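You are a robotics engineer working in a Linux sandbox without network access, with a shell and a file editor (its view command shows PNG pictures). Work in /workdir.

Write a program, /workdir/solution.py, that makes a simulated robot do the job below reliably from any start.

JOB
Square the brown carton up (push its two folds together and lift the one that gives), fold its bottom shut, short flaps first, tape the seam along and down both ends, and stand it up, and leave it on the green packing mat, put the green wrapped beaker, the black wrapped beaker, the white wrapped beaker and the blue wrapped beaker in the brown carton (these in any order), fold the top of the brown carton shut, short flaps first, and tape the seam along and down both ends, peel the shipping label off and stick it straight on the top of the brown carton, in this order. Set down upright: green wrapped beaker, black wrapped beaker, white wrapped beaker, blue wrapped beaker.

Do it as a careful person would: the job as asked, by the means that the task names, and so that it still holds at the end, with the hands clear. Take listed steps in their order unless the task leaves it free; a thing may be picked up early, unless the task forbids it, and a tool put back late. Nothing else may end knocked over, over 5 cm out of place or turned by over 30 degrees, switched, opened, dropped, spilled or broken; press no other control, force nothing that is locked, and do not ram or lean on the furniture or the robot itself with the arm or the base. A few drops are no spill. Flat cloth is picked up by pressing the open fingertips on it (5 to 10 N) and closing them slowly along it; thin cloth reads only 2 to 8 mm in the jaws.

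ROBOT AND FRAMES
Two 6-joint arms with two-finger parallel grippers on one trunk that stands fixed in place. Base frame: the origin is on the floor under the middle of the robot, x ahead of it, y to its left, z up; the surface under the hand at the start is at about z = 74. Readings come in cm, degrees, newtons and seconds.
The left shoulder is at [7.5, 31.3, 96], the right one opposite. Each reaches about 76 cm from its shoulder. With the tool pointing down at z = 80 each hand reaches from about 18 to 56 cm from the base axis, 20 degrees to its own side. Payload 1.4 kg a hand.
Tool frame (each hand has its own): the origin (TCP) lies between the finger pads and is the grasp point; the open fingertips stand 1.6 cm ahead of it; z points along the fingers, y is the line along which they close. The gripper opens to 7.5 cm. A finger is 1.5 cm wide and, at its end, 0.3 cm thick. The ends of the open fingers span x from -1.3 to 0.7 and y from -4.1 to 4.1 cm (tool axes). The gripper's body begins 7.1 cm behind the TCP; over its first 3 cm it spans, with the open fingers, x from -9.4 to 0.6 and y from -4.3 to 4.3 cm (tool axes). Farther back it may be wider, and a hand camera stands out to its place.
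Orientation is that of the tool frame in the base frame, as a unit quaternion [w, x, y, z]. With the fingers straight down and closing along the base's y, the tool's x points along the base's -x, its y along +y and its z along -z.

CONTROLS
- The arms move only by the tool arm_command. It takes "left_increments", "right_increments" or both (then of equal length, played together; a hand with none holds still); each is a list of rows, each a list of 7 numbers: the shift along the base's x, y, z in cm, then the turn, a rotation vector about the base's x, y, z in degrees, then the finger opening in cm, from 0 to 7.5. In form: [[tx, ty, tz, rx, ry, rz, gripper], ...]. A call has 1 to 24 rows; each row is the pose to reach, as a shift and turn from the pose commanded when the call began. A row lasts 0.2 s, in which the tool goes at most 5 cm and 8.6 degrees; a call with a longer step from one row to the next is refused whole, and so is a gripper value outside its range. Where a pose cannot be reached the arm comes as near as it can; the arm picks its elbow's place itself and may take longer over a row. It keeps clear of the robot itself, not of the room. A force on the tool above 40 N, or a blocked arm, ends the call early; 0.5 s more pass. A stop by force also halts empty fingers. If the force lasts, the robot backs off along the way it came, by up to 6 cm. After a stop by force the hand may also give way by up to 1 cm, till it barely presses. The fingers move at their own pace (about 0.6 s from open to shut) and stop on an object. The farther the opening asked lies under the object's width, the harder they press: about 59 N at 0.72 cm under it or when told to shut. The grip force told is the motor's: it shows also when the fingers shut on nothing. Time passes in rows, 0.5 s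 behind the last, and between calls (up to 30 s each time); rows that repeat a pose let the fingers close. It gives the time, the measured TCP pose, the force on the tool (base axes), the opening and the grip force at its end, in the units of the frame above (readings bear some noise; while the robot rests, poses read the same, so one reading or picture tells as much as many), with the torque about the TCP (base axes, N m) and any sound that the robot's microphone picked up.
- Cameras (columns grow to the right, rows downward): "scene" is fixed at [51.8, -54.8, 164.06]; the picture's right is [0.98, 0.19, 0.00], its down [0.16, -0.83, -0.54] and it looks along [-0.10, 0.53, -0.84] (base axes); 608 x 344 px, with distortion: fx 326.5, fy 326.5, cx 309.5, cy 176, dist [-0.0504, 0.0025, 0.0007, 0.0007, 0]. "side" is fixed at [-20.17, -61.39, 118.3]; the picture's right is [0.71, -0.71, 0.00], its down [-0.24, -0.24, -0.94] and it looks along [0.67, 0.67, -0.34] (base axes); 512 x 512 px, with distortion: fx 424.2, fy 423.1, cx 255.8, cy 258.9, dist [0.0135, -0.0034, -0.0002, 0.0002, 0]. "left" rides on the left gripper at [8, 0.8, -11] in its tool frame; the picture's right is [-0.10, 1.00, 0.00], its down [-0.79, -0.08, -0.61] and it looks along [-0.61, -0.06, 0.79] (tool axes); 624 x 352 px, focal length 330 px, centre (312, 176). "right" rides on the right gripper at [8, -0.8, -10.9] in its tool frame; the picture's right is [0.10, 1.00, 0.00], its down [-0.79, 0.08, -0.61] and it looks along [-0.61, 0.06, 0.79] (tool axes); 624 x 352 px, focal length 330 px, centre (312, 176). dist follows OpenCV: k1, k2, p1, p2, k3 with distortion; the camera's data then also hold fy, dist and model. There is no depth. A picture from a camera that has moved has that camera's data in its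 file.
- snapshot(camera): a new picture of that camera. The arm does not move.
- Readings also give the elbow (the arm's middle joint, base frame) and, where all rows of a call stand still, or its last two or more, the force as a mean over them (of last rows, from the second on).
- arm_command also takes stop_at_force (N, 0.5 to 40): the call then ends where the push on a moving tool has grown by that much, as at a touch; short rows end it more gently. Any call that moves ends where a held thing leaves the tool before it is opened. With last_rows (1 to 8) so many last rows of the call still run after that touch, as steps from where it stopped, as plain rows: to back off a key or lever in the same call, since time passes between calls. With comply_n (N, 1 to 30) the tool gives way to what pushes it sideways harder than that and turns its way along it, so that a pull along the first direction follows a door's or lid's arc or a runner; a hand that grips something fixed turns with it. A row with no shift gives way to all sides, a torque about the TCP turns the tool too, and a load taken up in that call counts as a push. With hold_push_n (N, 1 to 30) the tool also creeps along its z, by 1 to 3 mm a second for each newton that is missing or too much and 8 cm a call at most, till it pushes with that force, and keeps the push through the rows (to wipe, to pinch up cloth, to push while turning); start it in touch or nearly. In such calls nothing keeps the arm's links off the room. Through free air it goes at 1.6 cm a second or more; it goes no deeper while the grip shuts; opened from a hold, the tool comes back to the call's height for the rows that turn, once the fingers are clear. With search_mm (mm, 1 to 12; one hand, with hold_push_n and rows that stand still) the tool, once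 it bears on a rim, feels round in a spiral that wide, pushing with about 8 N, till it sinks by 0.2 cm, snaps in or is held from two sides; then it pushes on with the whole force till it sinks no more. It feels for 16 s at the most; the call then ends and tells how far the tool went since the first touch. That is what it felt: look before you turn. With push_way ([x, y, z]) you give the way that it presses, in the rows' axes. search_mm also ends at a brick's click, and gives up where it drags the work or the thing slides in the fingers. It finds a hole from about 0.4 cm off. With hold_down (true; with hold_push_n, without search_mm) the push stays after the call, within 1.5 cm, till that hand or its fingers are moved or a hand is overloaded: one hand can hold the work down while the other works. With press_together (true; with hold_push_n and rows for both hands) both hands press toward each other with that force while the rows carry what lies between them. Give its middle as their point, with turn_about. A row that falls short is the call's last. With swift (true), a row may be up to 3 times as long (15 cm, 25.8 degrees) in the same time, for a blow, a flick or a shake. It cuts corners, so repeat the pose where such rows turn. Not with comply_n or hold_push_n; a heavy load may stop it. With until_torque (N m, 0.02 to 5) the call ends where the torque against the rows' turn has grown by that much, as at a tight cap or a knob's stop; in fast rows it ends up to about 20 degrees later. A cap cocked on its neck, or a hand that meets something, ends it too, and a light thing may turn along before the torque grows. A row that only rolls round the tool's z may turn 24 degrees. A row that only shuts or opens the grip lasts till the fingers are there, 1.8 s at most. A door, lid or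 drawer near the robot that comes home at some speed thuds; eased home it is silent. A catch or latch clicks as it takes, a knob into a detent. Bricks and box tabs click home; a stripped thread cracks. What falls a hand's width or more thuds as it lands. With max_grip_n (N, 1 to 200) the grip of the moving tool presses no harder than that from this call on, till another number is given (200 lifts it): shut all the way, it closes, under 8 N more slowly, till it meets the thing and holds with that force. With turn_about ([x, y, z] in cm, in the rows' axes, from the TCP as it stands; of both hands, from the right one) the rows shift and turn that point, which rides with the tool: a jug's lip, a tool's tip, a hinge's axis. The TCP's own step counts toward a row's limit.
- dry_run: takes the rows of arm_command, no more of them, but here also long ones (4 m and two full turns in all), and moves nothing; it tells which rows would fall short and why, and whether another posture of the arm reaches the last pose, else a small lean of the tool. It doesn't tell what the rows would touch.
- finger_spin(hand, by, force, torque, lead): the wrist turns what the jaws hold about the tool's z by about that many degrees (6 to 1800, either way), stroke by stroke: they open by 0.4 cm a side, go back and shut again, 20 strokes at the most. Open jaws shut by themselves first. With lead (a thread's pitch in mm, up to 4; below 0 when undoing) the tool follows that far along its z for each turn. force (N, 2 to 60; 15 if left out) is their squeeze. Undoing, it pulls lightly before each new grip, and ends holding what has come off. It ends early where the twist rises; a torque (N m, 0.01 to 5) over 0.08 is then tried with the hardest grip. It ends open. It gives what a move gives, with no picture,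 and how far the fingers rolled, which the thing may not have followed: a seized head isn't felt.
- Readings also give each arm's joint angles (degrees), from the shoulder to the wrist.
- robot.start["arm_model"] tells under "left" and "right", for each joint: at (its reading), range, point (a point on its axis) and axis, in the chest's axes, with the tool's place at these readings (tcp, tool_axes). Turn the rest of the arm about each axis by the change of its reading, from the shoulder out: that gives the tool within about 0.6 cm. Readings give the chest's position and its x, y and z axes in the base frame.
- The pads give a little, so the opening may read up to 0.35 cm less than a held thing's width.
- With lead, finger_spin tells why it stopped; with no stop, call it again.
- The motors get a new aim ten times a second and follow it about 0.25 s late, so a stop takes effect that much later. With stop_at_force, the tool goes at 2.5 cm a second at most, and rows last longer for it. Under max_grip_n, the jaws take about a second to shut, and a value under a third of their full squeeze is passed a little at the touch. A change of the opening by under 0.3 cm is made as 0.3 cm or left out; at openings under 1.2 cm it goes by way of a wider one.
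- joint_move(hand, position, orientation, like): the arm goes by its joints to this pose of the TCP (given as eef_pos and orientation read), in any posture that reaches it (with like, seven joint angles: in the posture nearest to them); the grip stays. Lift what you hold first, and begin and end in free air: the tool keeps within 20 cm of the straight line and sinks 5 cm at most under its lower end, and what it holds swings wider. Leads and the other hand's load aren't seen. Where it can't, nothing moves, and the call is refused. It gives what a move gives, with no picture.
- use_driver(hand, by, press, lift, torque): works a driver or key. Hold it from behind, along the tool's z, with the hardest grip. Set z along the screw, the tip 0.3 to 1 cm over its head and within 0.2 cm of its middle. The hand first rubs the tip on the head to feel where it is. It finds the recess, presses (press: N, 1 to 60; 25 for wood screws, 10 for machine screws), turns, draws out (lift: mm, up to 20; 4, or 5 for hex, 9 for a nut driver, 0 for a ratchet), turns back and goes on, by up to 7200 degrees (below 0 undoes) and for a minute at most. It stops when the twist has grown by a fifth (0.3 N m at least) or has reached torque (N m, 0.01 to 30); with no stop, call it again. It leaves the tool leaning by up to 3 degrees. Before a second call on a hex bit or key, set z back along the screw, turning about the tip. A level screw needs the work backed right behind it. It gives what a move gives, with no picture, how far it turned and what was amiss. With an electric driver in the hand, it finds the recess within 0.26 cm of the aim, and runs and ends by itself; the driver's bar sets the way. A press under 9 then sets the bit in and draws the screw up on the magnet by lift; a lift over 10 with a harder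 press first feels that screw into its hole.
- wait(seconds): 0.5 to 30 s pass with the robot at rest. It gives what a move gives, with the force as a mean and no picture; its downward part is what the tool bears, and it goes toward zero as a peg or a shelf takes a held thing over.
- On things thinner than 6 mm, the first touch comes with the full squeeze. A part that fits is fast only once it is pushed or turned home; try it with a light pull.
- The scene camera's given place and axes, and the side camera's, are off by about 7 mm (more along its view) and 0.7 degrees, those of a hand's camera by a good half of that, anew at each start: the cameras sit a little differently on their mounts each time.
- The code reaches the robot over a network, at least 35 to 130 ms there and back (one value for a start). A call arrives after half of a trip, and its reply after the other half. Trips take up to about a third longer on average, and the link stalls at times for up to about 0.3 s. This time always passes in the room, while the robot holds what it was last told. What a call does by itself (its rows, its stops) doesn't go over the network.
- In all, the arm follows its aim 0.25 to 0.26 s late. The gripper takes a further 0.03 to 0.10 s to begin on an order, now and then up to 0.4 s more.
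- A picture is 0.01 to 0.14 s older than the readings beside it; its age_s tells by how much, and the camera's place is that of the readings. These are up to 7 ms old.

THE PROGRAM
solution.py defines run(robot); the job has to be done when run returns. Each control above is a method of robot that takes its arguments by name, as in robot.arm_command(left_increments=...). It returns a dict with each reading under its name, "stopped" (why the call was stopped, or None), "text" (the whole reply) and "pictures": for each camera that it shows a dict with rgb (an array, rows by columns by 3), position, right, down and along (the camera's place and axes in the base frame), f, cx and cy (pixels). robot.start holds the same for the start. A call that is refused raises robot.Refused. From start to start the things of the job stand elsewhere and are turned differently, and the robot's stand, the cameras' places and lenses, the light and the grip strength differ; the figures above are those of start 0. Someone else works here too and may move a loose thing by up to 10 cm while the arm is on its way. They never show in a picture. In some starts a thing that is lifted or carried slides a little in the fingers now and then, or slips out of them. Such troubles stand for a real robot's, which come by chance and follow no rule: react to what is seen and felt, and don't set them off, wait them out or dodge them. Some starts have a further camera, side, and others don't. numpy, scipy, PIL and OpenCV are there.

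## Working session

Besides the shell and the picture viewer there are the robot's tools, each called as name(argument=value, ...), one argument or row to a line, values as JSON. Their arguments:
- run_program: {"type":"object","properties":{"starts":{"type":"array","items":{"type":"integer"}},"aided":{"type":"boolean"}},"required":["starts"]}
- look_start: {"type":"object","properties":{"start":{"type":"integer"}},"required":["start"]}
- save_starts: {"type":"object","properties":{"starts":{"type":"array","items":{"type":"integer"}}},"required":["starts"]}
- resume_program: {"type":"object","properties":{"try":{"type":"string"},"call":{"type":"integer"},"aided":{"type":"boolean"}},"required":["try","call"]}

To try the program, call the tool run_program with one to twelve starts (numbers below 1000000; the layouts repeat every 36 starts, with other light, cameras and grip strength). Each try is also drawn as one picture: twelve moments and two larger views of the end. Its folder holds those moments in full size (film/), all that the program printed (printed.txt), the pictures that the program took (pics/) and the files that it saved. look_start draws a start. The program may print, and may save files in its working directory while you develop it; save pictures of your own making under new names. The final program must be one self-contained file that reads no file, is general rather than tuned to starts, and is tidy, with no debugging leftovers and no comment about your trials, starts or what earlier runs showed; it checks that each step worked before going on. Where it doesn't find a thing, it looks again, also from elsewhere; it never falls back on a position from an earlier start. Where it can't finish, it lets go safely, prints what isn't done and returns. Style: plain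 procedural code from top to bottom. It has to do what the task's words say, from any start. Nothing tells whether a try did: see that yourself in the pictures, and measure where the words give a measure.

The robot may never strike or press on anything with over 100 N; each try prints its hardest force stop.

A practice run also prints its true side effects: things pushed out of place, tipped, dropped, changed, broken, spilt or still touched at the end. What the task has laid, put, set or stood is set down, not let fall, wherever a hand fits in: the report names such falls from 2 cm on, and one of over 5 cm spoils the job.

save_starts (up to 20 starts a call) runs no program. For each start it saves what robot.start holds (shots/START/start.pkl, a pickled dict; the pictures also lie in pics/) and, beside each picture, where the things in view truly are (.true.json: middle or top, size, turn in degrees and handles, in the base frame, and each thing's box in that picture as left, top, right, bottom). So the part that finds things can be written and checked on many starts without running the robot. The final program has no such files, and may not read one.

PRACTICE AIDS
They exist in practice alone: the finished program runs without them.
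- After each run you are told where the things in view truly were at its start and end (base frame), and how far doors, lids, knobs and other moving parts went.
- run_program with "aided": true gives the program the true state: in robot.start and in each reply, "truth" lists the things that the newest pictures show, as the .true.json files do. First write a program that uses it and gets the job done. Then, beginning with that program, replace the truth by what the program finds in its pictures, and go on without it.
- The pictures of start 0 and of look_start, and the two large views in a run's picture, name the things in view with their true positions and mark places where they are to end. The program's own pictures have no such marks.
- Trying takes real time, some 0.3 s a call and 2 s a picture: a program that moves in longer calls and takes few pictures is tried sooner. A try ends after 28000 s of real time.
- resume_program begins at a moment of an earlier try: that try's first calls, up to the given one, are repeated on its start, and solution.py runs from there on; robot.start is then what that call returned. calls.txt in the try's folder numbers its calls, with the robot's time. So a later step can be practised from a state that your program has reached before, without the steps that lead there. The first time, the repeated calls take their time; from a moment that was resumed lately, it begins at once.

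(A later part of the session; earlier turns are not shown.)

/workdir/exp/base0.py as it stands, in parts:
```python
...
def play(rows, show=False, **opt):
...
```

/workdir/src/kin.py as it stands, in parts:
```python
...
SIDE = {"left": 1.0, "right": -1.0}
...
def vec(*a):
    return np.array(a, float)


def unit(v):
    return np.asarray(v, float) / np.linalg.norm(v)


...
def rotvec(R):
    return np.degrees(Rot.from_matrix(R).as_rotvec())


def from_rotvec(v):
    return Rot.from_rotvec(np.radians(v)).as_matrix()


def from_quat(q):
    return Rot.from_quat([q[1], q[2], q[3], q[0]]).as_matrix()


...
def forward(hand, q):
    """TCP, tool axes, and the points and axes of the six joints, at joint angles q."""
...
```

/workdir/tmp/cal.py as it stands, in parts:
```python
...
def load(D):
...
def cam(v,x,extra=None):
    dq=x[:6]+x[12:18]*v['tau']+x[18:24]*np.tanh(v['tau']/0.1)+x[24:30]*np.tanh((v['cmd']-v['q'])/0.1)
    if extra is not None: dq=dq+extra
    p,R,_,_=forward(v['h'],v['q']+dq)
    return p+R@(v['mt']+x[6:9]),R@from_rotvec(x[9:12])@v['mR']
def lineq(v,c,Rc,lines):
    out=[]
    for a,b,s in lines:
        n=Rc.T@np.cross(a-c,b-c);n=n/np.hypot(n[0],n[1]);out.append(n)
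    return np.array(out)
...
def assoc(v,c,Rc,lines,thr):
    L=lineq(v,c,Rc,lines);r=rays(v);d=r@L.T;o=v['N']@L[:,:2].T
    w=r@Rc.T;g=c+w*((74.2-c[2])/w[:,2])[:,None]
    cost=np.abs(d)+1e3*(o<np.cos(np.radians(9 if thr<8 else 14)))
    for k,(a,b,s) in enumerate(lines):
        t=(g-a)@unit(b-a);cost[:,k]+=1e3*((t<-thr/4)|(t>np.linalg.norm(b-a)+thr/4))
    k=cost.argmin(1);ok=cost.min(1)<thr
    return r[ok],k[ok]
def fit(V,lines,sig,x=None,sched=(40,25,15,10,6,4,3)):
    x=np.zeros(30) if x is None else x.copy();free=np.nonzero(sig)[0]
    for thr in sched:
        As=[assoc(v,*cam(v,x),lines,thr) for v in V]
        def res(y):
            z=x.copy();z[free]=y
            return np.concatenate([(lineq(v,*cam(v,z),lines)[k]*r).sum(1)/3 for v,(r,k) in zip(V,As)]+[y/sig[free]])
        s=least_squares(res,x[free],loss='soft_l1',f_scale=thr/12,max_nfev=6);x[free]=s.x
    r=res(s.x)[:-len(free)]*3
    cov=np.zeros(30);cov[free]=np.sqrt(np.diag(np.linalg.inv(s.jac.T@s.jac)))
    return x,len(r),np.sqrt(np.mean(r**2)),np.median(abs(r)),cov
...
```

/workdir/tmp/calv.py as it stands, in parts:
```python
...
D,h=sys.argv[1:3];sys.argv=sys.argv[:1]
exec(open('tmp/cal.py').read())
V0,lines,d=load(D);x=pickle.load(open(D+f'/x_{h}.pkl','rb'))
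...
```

View /workdir/tmp/m.png

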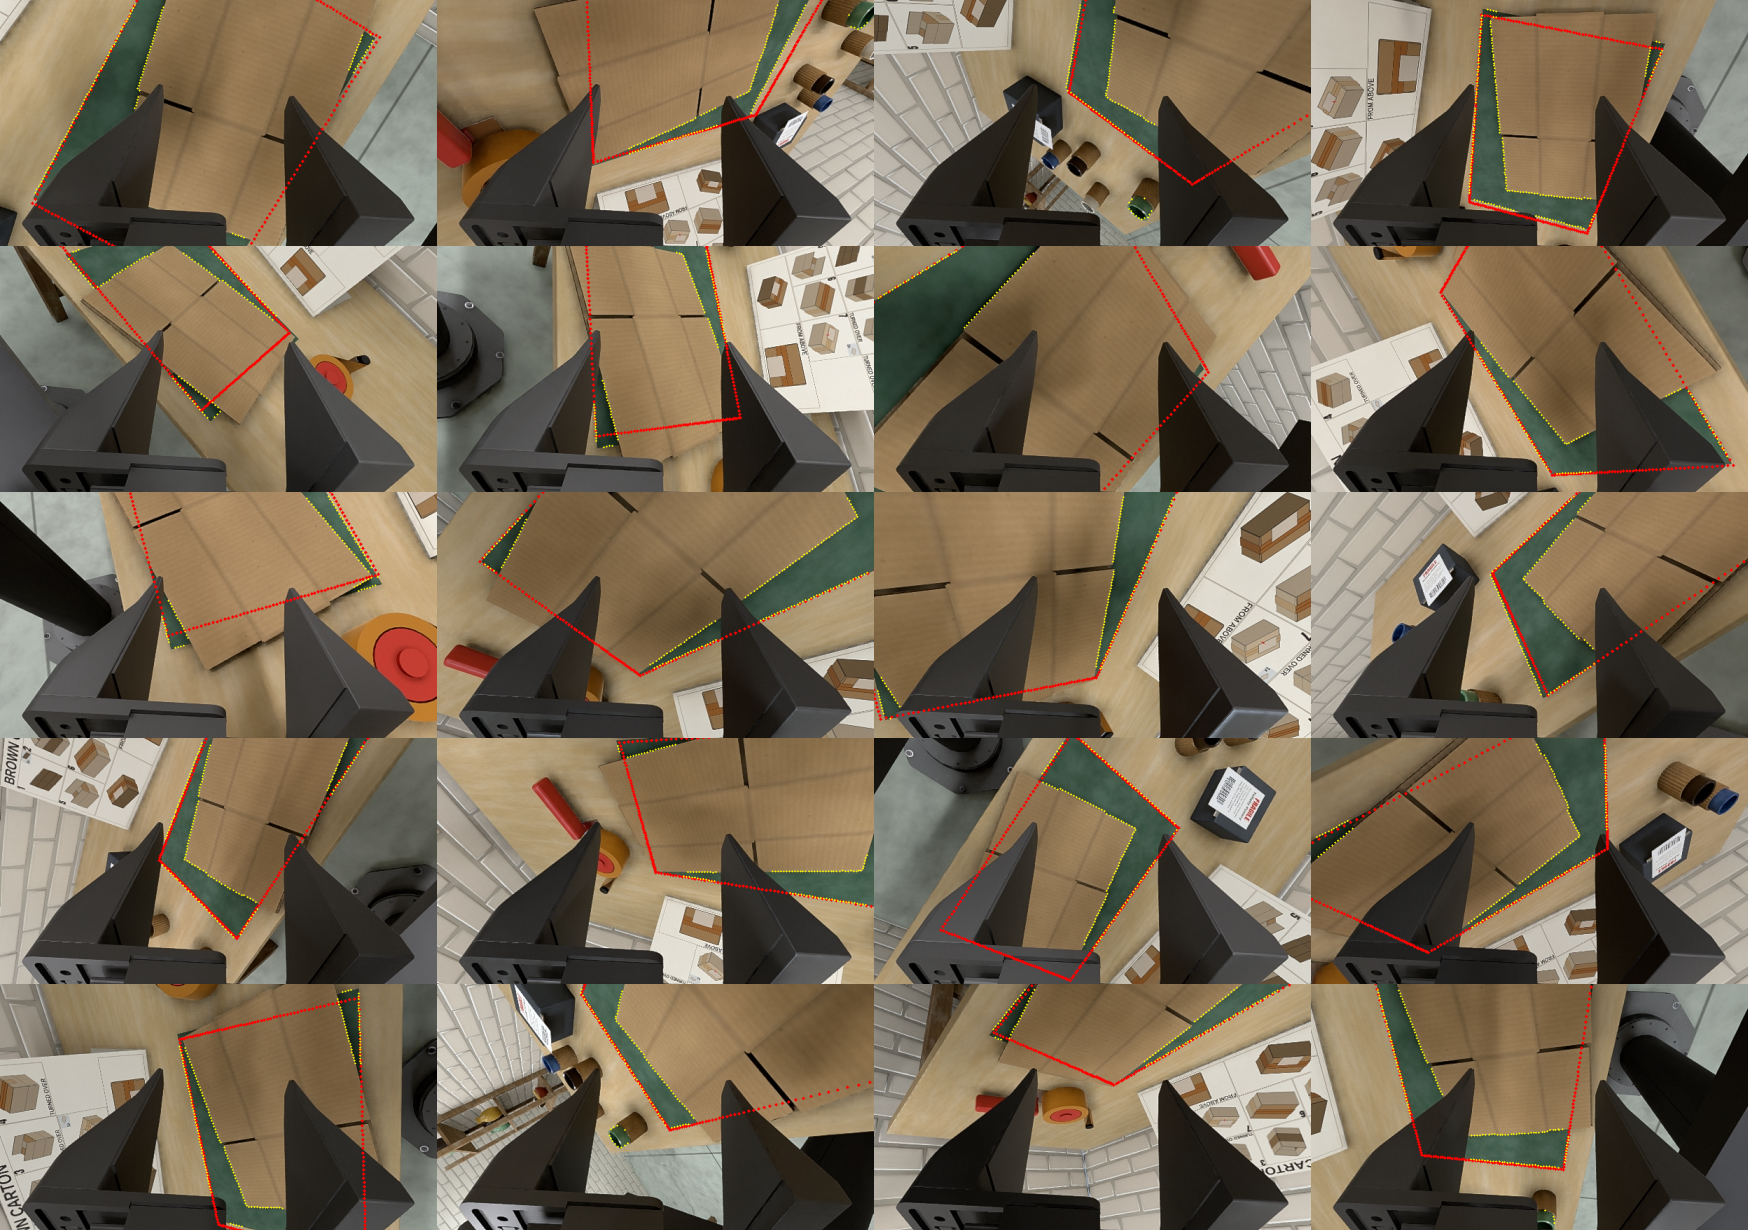

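```bash
cd /workdir; python3 - <<'E'
s=open('tmp/cal.py').read()
s=s.replace("""    return p+R@(v['mt']+x[6:9]),R@from_rotvec(x[9:12])@v['mR']""","""    p=p+x[30:33]+x[36]*unit(P[2]-P[1])+x[37]*unit(P[3]-P[2])+x[38]*unit(P[4]-P[3])
    B=from_rotvec(x[33:36]);p=P[0]+B@(p-P[0]);R=B@R
    return p+R@(v['mt']+x[6:9]),R@from_rotvec(x[9:12])@v['mR']""").replace("p,R,_,_=forward(v['h'],v['q']+dq)","p,R,P,_=forward(v['h'],v['q']+dq)").replace("np.zeros(30)","np.zeros(40)")
s=s[:s.index("        sig=np.zeros(40)")]+"""        sig=np.zeros(40);sig[:6]=3;sig[6:9]=.4;sig[9:12]=.5;sig[30:33]=2
        x,*o=fit(V,lines,sig);print(' base',x[:12],x[30:33],np.array(o[:3]))
        sig[33:35]=1;sig[36:39]=.5
        x,*o=fit(V,lines,sig,x,(12,8,5,3));print(' +len',x[:12],x[30:39],np.array(o[:3]))
        sig[33:39]=0;x[33:39]=0
        sig[13:17]=[.2,.2,.5,.5];sig[19:24]=.5
        x,*o=fit(V,lines,sig,x,(12,8,5,3));print(' +play',x[:12],x[30:33],x[13:17],x[19:24],np.array(o[:3]))
        sig[24:30]=.3
        x,*o=fit(V,lines,sig,x,(12,8,5,3));print(' +dir',x[13:17],x[19:24],x[24:30],np.array(o[:3]))
        pickle.dump(x,open(D+f'/x_{h}.pkl','wb'))
"""
open('tmp/cal.py','w').write(s)
E
export OMP_NUM_THREADS=1; python3 tmp/cal.py runs/006_start13 runs/006_start1 runs/006_start25 | tr -s ' '
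```

```text
runs/006_start13 left 3140
 base [-0.4 2.05 -0.79 -1.39 -1.85 -1.14 -0.28 -0.26 0.3 -0.25 -0.42 0.08] [-0.07 -0.27 0.67] [1650. 1.02 0.59]
 +len [-0.43 0.46 -0.5 -1.68 -1.9 -1.12 -0.62 -0.19 -0.06 -0.18 -0.14 0.08] [ 0.62 -0.96 -0.61 0.53 -0.02 0. -0.83 -1. -0.43] [1702. 0.8 0.55]
 +play [-0.6 -1.36 0.32 -1.45 -2. -1.49 -0.52 -0.11 0.18 -0.13 -0.06 0.06] [ 0.2 -0.65 -0.14] [ 0.12 0.15 -0.08 0.03] [-0.02 0.01 0.03 0.22 -0. ] [1701. 0.91 0.53]
 +dir [ 0.13 0.09 -0.04 -0.28] [-0.02 0.01 0.01 0.25 0. ] [-0.16 0.02 -0.01 0.02 -0.05 0.04] [1704. 0.65 0.4 ]
runs/006_start13 right 3617
 base [-0.6 0.62 0.27 3.21 -0.11 -1. -0.67 0.26 1.04 0.92 -1. -0.07] [ 1.82 0.7 -0.13] [1652. 1.18 0.82]
 +len [-0.46 -0.12 -0.11 3.38 -0.12 -1.44 -0.86 -0.18 0.43 0.37 -0.66 0.01] [ 2.56 0.88 -1.19 0.07 0.19 0. -0.94 -0.79 -0.71] [1780. 0.73 0.41]
 +play [-0.29 -2.39 1.05 3.03 -0.14 -1.29 -1.12 -0.17 0.9 0.34 -0.27 0.01] [ 2.28 0.68 -0.44] [0.16 0.12 0.3 0.44] [-0.02 0.02 0.15 0.23 0. ] [1781. 0.69 0.44]
 +dir [0.15 0.12 0.37 0.48] [-0.02 0.02 0.1 0.2 -0. ] [-0.08 -0. -0.03 0.01 -0.02 0.1 ] [1781. 0.64 0.39]
runs/006_start1 left 3842
 base [ 0.99 1.55 0.17 2.27 2.26 -1.15 -0.71 -0.38 0.75 0.25 0.05 0.11] [ 2.14 -0.65 0.05] [1882. 1.15 0.7 ]
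 +len [ 0.79 0.4 0.3 1.89 2.2 -1.41 -0.96 -0.29 0.68 0.34 0.16 0.07] [ 2.09 -1.03 -1.19 0.28 -0.63 0. -0.94 -0.76 -0.78] [1968. 0.73 0.5 ]
 +play [ 1.01 -2.23 1.72 1.15 2.28 -1.24 -0.84 -0.31 0.8 0.37 0.31 0.06] [ 2.46 -0.91 -0.09] [0.2 0.19 0.56 1.1 ] [-0.02 0.02 0.05 0.13 0. ] [1937. 0.85 0.45]
 +dir [0.18 0.11 0.29 0.39] [-0.02 0.02 0.03 0.11 0. ] [-0.16 -0.13 -0.03 -0.02 -0.02 -0.02] [1948. 0.7 0.33]
runs/006_start1 right 3311
 base [-0.13 1.08 -0.66 -6.6 -0.55 1.39 -0.27 0.08 0.19 0.18 -0.29 -0.01] [-2.28 -0.84 0.46] [1548. 1.12 0.6 ]
 +len [-0.13 0.36 -0.16 -6.91 -0.55 1.53 -0.6 0.08 -0.13 0.13 -0.21 0. ] [-1.56 0.7 -0.1 -0.79 -0.32 0. -0.78 -0.97 -0.21] [1666. 0.87 0.45]
 +play [-0.1 -3.23 0.75 -6.89 -0.58 1.53 -0.79 0.15 0.24 0.24 0.05 -0.01] [-1.48 0.31 -0.25] [0.2 0.21 0.07 0.85] [-0.06 0.54 0.02 0.08 0. ] [1652. 0.83 0.4 ]
 +dir [0.19 0.22 0.12 0.91] [-0.02 0.02 0.02 0.08 0. ] [-0.06 0. -0.02 -0.03 -0.01 0.05] [1660. 0.81 0.38]
runs/006_start25 left 3696
 base [ 0.8 1.08 0.19 -2.23 1.5 1.8 -0.64 -0.03 0.45 -0.02 -0.46 0. ] [-0.05 -0.26 0.52] [1717. 1.17 0.68]
 +len [ 0.48 1.42 -0.01 -2.46 1.37 1.56 -0.97 -0.03 0.04 -0.04 -0.24 0. ] [ 0.16 -0.85 -0.62 -0.29 -1.1 0. -0.83 -0.71 -0.39] [1769. 0.78 0.5 ]
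 +play [ 0.67 -2.37 1.79 -2.46 1.5 1.56 -0.85 0.08 0.09 0.12 -0.21 -0.05] [ 0.34 -0.74 -0.41] [ 0.15 0.07 -0.01 -0.54] [-0.02 0.02 0.05 0.17 0. ] [1771. 0.95 0.47]
 +dir [ 0.18 0.13 -0.04 -0.09] [-0.02 0.02 0.07 0.02 0. ] [-0.18 -0.04 0.02 -0.01 -0.04 -0.03] [1770. 0.75 0.46]
runs/006_start25 right 3658
 base [-0.09 0.68 2.47 -7.85 -1.2 0.44 -1.27 0.51 1.06 0.11 -0.13 -0.02] [-1.75 -0.08 1.2 ] [1672. 1.21 0.71]
 +len [-0.17 0.21 0.65 -6.57 -1.32 0.36 -0.89 0.21 0.64 -0.32 -0.49 -0.02] [-1.29 0.39 -0.05 -0.48 -0.15 0. -0.96 -0.89 -0.36] [1781. 0.67 0.27]
 +play [-0.05 -2.65 0.97 -5.99 -1.18 0.29 -1.04 0.22 1.68 -0.39 -0.46 -0.01] [-1.38 0.02 0.4 ] [0.17 0.21 0.2 1.01] [ 0.22 0.02 0.16 0.12 -0. ] [1796. 0.84 0.42]
 +dir [0.19 0.15 0.32 0.75] [0.17 0.02 0.16 0.17 0. ] [-0.13 0.03 -0.04 -0.02 0.02 0. ] [1798. 0.72 0.41]
```

```bash
cd /workdir; python3 - <<'E'
s=open('tmp/cal.py').read()
s=s.replace("np.zeros(40)","np.zeros(44)")
s=s.replace("def fit(V,lines,sig","""def grow(lines,x):
    M=np.mean([l[0] for l in lines],0);g=lambda p:p+np.sign(p-M)*vec(x[40],x[41],0)
    return [(g(a),g(b),s) for a,b,s in lines]
def fit(V,lines,sig""").replace("assoc(v,*cam(v,x),lines,thr)","assoc(v,*cam(v,x),grow(lines,x),thr)").replace("lineq(v,*cam(v,z),lines)","lineq(v,*cam(v,z),grow(lines,z))")
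s=s[:s.index("        sig=np.zeros(44)")]+"""        sig=np.zeros(44);sig[:6]=3;sig[6:9]=.4;sig[9:12]=.5;sig[30:33]=2;sig[40:42]=1
        x,*o=fit(V,lines,sig);print(' base',x[:12],x[30:33],x[40:42],np.array(o[:3]))
        sig[13:17]=[.2,.2,.5,.5];sig[19:24]=.5
        sig[24:30]=.3
        x,*o=fit(V,lines,sig,x,(12,8,5,3));print(' +dir',x[:12],x[30:33],x[40:42],x[13:17],x[19:24],x[24:30],np.array(o[:3]))
        pickle.dump(x,open(D+f'/x_{h}.pkl','wb'))
"""
open('tmp/cal.py','w').write(s)
E
export OMP_NUM_THREADS=1; python3 tmp/cal.py runs/006_start13 runs/006_start1 runs/006_start25 | tr -s ' '
```

```text
runs/006_start13 left 3140
 base [-0.29 0.6 -0.36 -1.59 -1.93 -1.15 -0.21 -0.09 0.06 -0.08 -0.12 0.07] [-0.58 0.57 0.26] [0.47 0.53] [1697. 0.86 0.55]
 +dir [-0.51 -0.6 0.14 -1.49 -1.73 -1.33 -0.22 -0.07 0.05 -0.04 -0.04 0.05] [-0.58 0.12 -0. ] [0.45 0.56] [ 0.06 -0. 0.36 -0.08] [-0.01 0. -0.04 0.24 -0. ] [-0.17 -0.03 -0.05 0.01 -0.02 -0.02] [1704. 0.31 0.18]
runs/006_start13 right 3617
 base [-0.37 0.08 -0.26 3.58 -0.14 -1.29 -0.28 -0.14 0.37 0.46 -0.81 0. ] [ 1.4 0.39 -0.36] [0.53 0.62] [1743. 0.75 0.4 ]
 +dir [-0.26 -0.87 0.25 3.19 -0.1 -1.34 -0.69 -0.33 0.49 0.16 -0.28 0.02] [ 1.48 0.34 -0.23] [0.48 0.5 ] [ 0.06 0.02 0.14 -0.15] [-0.02 0.01 0.17 0.23 -0. ] [-0.12 -0.07 -0.02 -0.04 -0.03 -0.03] [1782. 0.3 0.18]
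runs/006_start1 left 3842
 base [ 0.8 -1.02 1.11 2.13 2.15 -1.34 -0.68 -0.39 0.68 0.23 0.26 0.07] [ 1.51 0.19 -0.45] [0.39 0.78] [1953. 1.02 0.56]
 +dir [ 0.84 -0.3 0.61 1.62 2.3 -1.36 -0.56 -0.37 0.87 0.25 0.25 0.08] [1.25 0.2 0.25] [0.48 0.82] [0.04 0.01 0.51 0.21] [-0.01 0.01 0.1 0.11 -0. ] [-0.16 -0.02 0.02 0.03 -0.02 -0.08] [1978. 0.55 0.31]
runs/006_start1 right 3311
 base [-0.15 0.56 -0.23 -6.86 -0.49 1.48 -0.25 0.13 0.03 0.23 -0.16 -0.01] [-2.76 -0.38 0.53] [0.48 0.74] [1666. 0.95 0.59]
 +dir [-0.12 -1.43 0.54 -6.99 -0.53 1.53 -0.52 0.09 0.27 0.16 0. -0.01] [-2.28 -0.15 0.27] [0.29 0.42] [0.1 0.1 0.14 0.15] [-0.01 0.01 0.03 0.22 -0. ] [-0.06 0.03 0.03 0.02 -0.01 0.01] [1666. 0.73 0.35]
runs/006_start25 left 3696
 base [ 0.47 0.62 0.44 -2.66 1.4 1.54 -0.62 -0. 0.12 -0.01 -0.14 -0.01] [-0.61 0.13 0.76] [0.47 0.52] [1769. 0.85 0.54]
 +dir [ 0.5 -0.29 0.39 -2.73 1.45 1.36 -0.62 0.21 0.06 0.24 -0.01 -0.05] [-0.58 0.12 0.56] [0.5 0.59] [ 0.05 0.06 0.23 -0.09] [-0.01 0.01 0.09 0.16 0. ] [-0.15 -0.05 -0.02 -0.01 -0.04 -0.01] [1770. 0.35 0.22]
runs/006_start25 right 3658
 base [ 0.13 0.32 0.5 -6.41 -1.29 0.25 -0.53 0.15 0.71 -0.34 -0.34 -0.02] [-2.21 -0.67 0.69] [0.72 0.79] [1797. 0.75 0.37]
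 +dir [ 0.22 -0.47 0.76 -6.59 -1.23 0.3 -0.69 0.08 1.24 -0.51 -0.38 -0.01] [-2.04 -0.64 0.95] [0.52 0.57] [0.05 0.04 0.3 0.42] [ 0.16 0.01 0.1 0.11 -0. ] [-0.09 0. -0.04 -0.01 0.01 -0.02] [1798. 0.53 0.3 ]
```

```bash
cd /workdir
cat > tmp/t.py <<'E'
import sys;sys.argv=sys.argv[:1]
exec(open('tmp/cal.py').read())
for D in ['runs/006_start1','runs/006_start13','runs/006_start25']:
    V0,lines,d=load(D)
    for h in SIDE:
        V=[v for v in V0 if v['h']==h]
        e=np.array([v['q']-v['cmd'] for v in V])[1:];dq=np.diff([v['cmd'] for v in V],axis=0);tau=np.array([v['tau'] for v in V])[1:]
        out=[]
        for j in range(6):
            A=np.c_[np.sign(dq[:,j]),np.ones(len(e))]
            c=np.linalg.lstsq(A,e[:,j],rcond=None)[0];out.append((c[0],c[1],np.std(e[:,j]-A@c)))
        print(D,h,'fric',np.array(out)[:,0],'bias',np.array(out)[:,1],'sd',np.array(out)[:,2])
print(np.c_[dq[:10].round(),e[:10]])
# joint stiffness from force readings
for D in ['runs/006_start1']:
    V0,lines,d=load(D)
    for h in SIDE:
        E=[];Tq=[]
        for v,e in zip(V0,d['data']):
            if v['h']!=h: continue
            p,R,P,A=forward(h,v['q']);F=np.array(e['now'][h+'_mean force']);M=np.array(e['now'][h+'_ft_torque'])
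            Tq.append([A[j]@(np.cross((p-P[j])/100,F)+M) for j in range(6)]);E.append(np.radians(v['q']-v['cmd']))
        E=np.array(E);Tq=np.array(Tq)
        print(h,[np.polyfit(E[:,j],Tq[:,j],1).round(2) for j in range(6)],[round(np.corrcoef(E[:,j],Tq[:,j])[0,1],2) for j in range(6)])
E
python3 tmp/t.py
```

```text
runs/006_start1 left fric [-0.07 -0.52 -0.45 -0.37 -0.3  -0.15] bias [-0.02 -0.03  0.04  0.03 -0.02  0.04] sd [0.12 0.18 0.27 0.45 0.2  0.2 ]
runs/006_start1 right fric [-0.14 -0.34 -0.02  0.23 -0.41  0.04] bias [ 0.01 -0.04  0.04 -0.11 -0.01 -0.04] sd [0.14 0.34 0.48 0.47 0.25 0.45]
runs/006_start13 left fric [-0.11 -0.33 -0.42 -0.27 -0.22 -0.25] bias [ 0.01 -0.12  0.04 -0.1   0.01 -0.01] sd [0.16 0.32 0.28 0.4  0.17 0.25]
runs/006_start13 right fric [-0.09 -0.49 -0.42 -0.2  -0.42 -0.25] bias [0.02 0.07 0.01 0.01 0.04 0.03] sd [0.09 0.26 0.2  0.39 0.13 0.19]
runs/006_start25 left fric [-0.11 -0.37 -0.35 -0.18 -0.41 -0.18] bias [ 0.   -0.1   0.08 -0.08  0.   -0.04] sd [0.11 0.28 0.26 0.23 0.18 0.16]
runs/006_start25 right fric [-0.09 -0.38 -0.26  0.   -0.34 -0.05] bias [-0.04  0.02  0.06 -0.12 -0.03 -0.08] sd [0.08 0.26 0.49 0.42 0.09 0.35]
[[ -57.    -20.     30.     -9.    -57.     53.     -0.07    0.66   -0.32   -0.53    0.34    0.12]
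 [  40.    -16.     14.    -45.     20.    -55.     -0.07    0.53   -0.29   -0.16   -0.31    0.14]
 [ -61.      1.     29.     28.    -49.    112.      0.2     0.05   -0.2    -0.29    0.3     0.18]
 [  90.     27.    -60.     25.     88.    -20.     -0.23   -0.45    0.32   -0.06   -0.44   -0.59]
 [ -92.     -4.     34.    -15.    -78.     46.      0.06   -0.2    -0.     -0.4     0.32    0.41]
 [  64.      3.    -33.      3.     48.      5.     -0.06   -0.37    0.47   -0.01   -0.48   -0.56]
 [   3.    -12.     25.    -38.      2.     38.     -0.18    0.74   -0.8     0.14   -0.29   -0.28]
 [  54.      8.     -1.     15.     62.   -151.     -0.09   -0.81    0.91   -0.77   -0.48   -0.69]
 [ -11.    -38.     10.     22.    -22.      9.      0.1     0.48   -0.3    -0.2     0.57   -0.22]
 [ -44.     29.    -44.     13.    -72.    121.      0.01   -0.32   -0.58    0.77    0.24    0.54]]
left [array([-6.8,  0. ]), array([0.27, 0.01]), array([27.61,  0.02]), array([-9.  ,  0.05]), array([-0.36, -0.02]), array([ 0.85, -0.01])] [np.float64(-0.14), np.float64(0.02), np.float64(0.77), np.float64(-0.42), np.float64(-0.04), np.float64(0.08)]
right [array([19.14, -0.05]), array([-0.45,  0.02]), array([30.05,  0.04]), array([-7.77,  0.01]), array([-0.2 , -0.01]), array([1.46, 0.01])] [np.float64(0.35), np.float64(-0.03), np.float64(0.86), np.float64(-0.39), np.float64(-0.03), np.float64(0.25)]
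```

```bash
cd /workdir; cat > tmp/t.py <<'E'
exec(open('src/kin.py').read())
import pickle
def tips(gray):
    out=[]
    dark=(cv2.resize(gray,None,fx=4,fy=4,interpolation=cv2.INTER_CUBIC)<0).astype(np.uint8)
    return out
for h in SIDE:
    res=[];ims=[]
    for s in range(36):
        st=pickle.load(open(f'shots/{s}/start.pkl','rb'));pic=st['pictures'][h]
        p=np.array(st[h+'_eef_pos']);R=from_quat(st[h+'_orientation']);Rc=np.column_stack([pic['right'],pic['down'],pic['along']])
        mt,mR=R.T@(pic['position']-p),R.T@Rc
        g=cv2.resize(pic['rgb'].max(2),None,fx=4,fy=4,interpolation=cv2.INTER_CUBIC).astype(float)
        row=[]
        for x0,x1 in((180,270),(360,450)):
            w=g[4*95:4*200,4*x0:4*x1];m=(w<95).astype(np.uint8)
            n,lab=cv2.connectedComponents(m);k=np.bincount(lab[-1][lab[-1]>0]).argmax();ys,xs=np.nonzero(lab==k)
            y=ys.min();row+=[(xs[ys<y+12].mean()+.5)/4+x0,y/4+95]
        res.append(row+list(mt)+list(rotvec(mR)))
    res=np.array(res);ok=(res[:,1]>100)&(res[:,3]>100)&(abs(res[:,2]-res[:,0]-np.median(res[:,2]-res[:,0]))<15)
    print(h,ok.sum(),res[ok].mean(0),res[ok].std(0))
    m=res[ok].mean(0)
    for u,v in(m[:2],m[2:4]):
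        d=from_rotvec(m[7:])@vec((u-312)/329.8,(v-176)/329.8,1)
        print([m[4:7]+d*(z-m[6])/d[2] for z in (1.2,1.6,2)])
    print(np.round(from_rotvec(m[7:]),4).tolist())
E
python3 tmp/t.py
```

```text
left 15 [222.83 142.83 401.04 126.53   8.     0.8  -11.03 -28.47 -31.36  91.8 ] [8.82 6.75 7.37 8.15 0.03 0.03 0.01 0.06 0.08 0.03]
[array([ 0.78, -3.8 ,  1.2 ]), array([ 0.54, -3.95,  1.6 ]), array([ 0.3, -4.1,  2. ])]
[array([0.83, 3.86, 1.2 ]), array([0.59, 3.96, 1.6 ]), array([0.36, 4.06, 2.  ])]
[[-0.098, -0.7869, -0.6093], [0.9952, -0.0778, -0.0595], [-0.0006, -0.6122, 0.7907]]
right 4 [211.77 131.69 393.69 130.69   7.99  -0.77 -10.91 -30.6  -27.71  81.14] [17.17 14.08 17.95 17.76  0.04  0.04  0.02  0.03  0.1   0.06]
[array([ 0.6 , -4.28,  1.2 ]), array([ 0.36, -4.4 ,  1.6 ]), array([ 0.11, -4.51,  2.  ])]
[array([1.39, 3.32, 1.2 ]), array([1.17, 3.46, 1.6 ]), array([0.95, 3.59, 2.  ])]
[[0.0969, -0.787, -0.6093], [0.9953, 0.0763, 0.0598], [-0.0006, -0.6123, 0.7906]]
```

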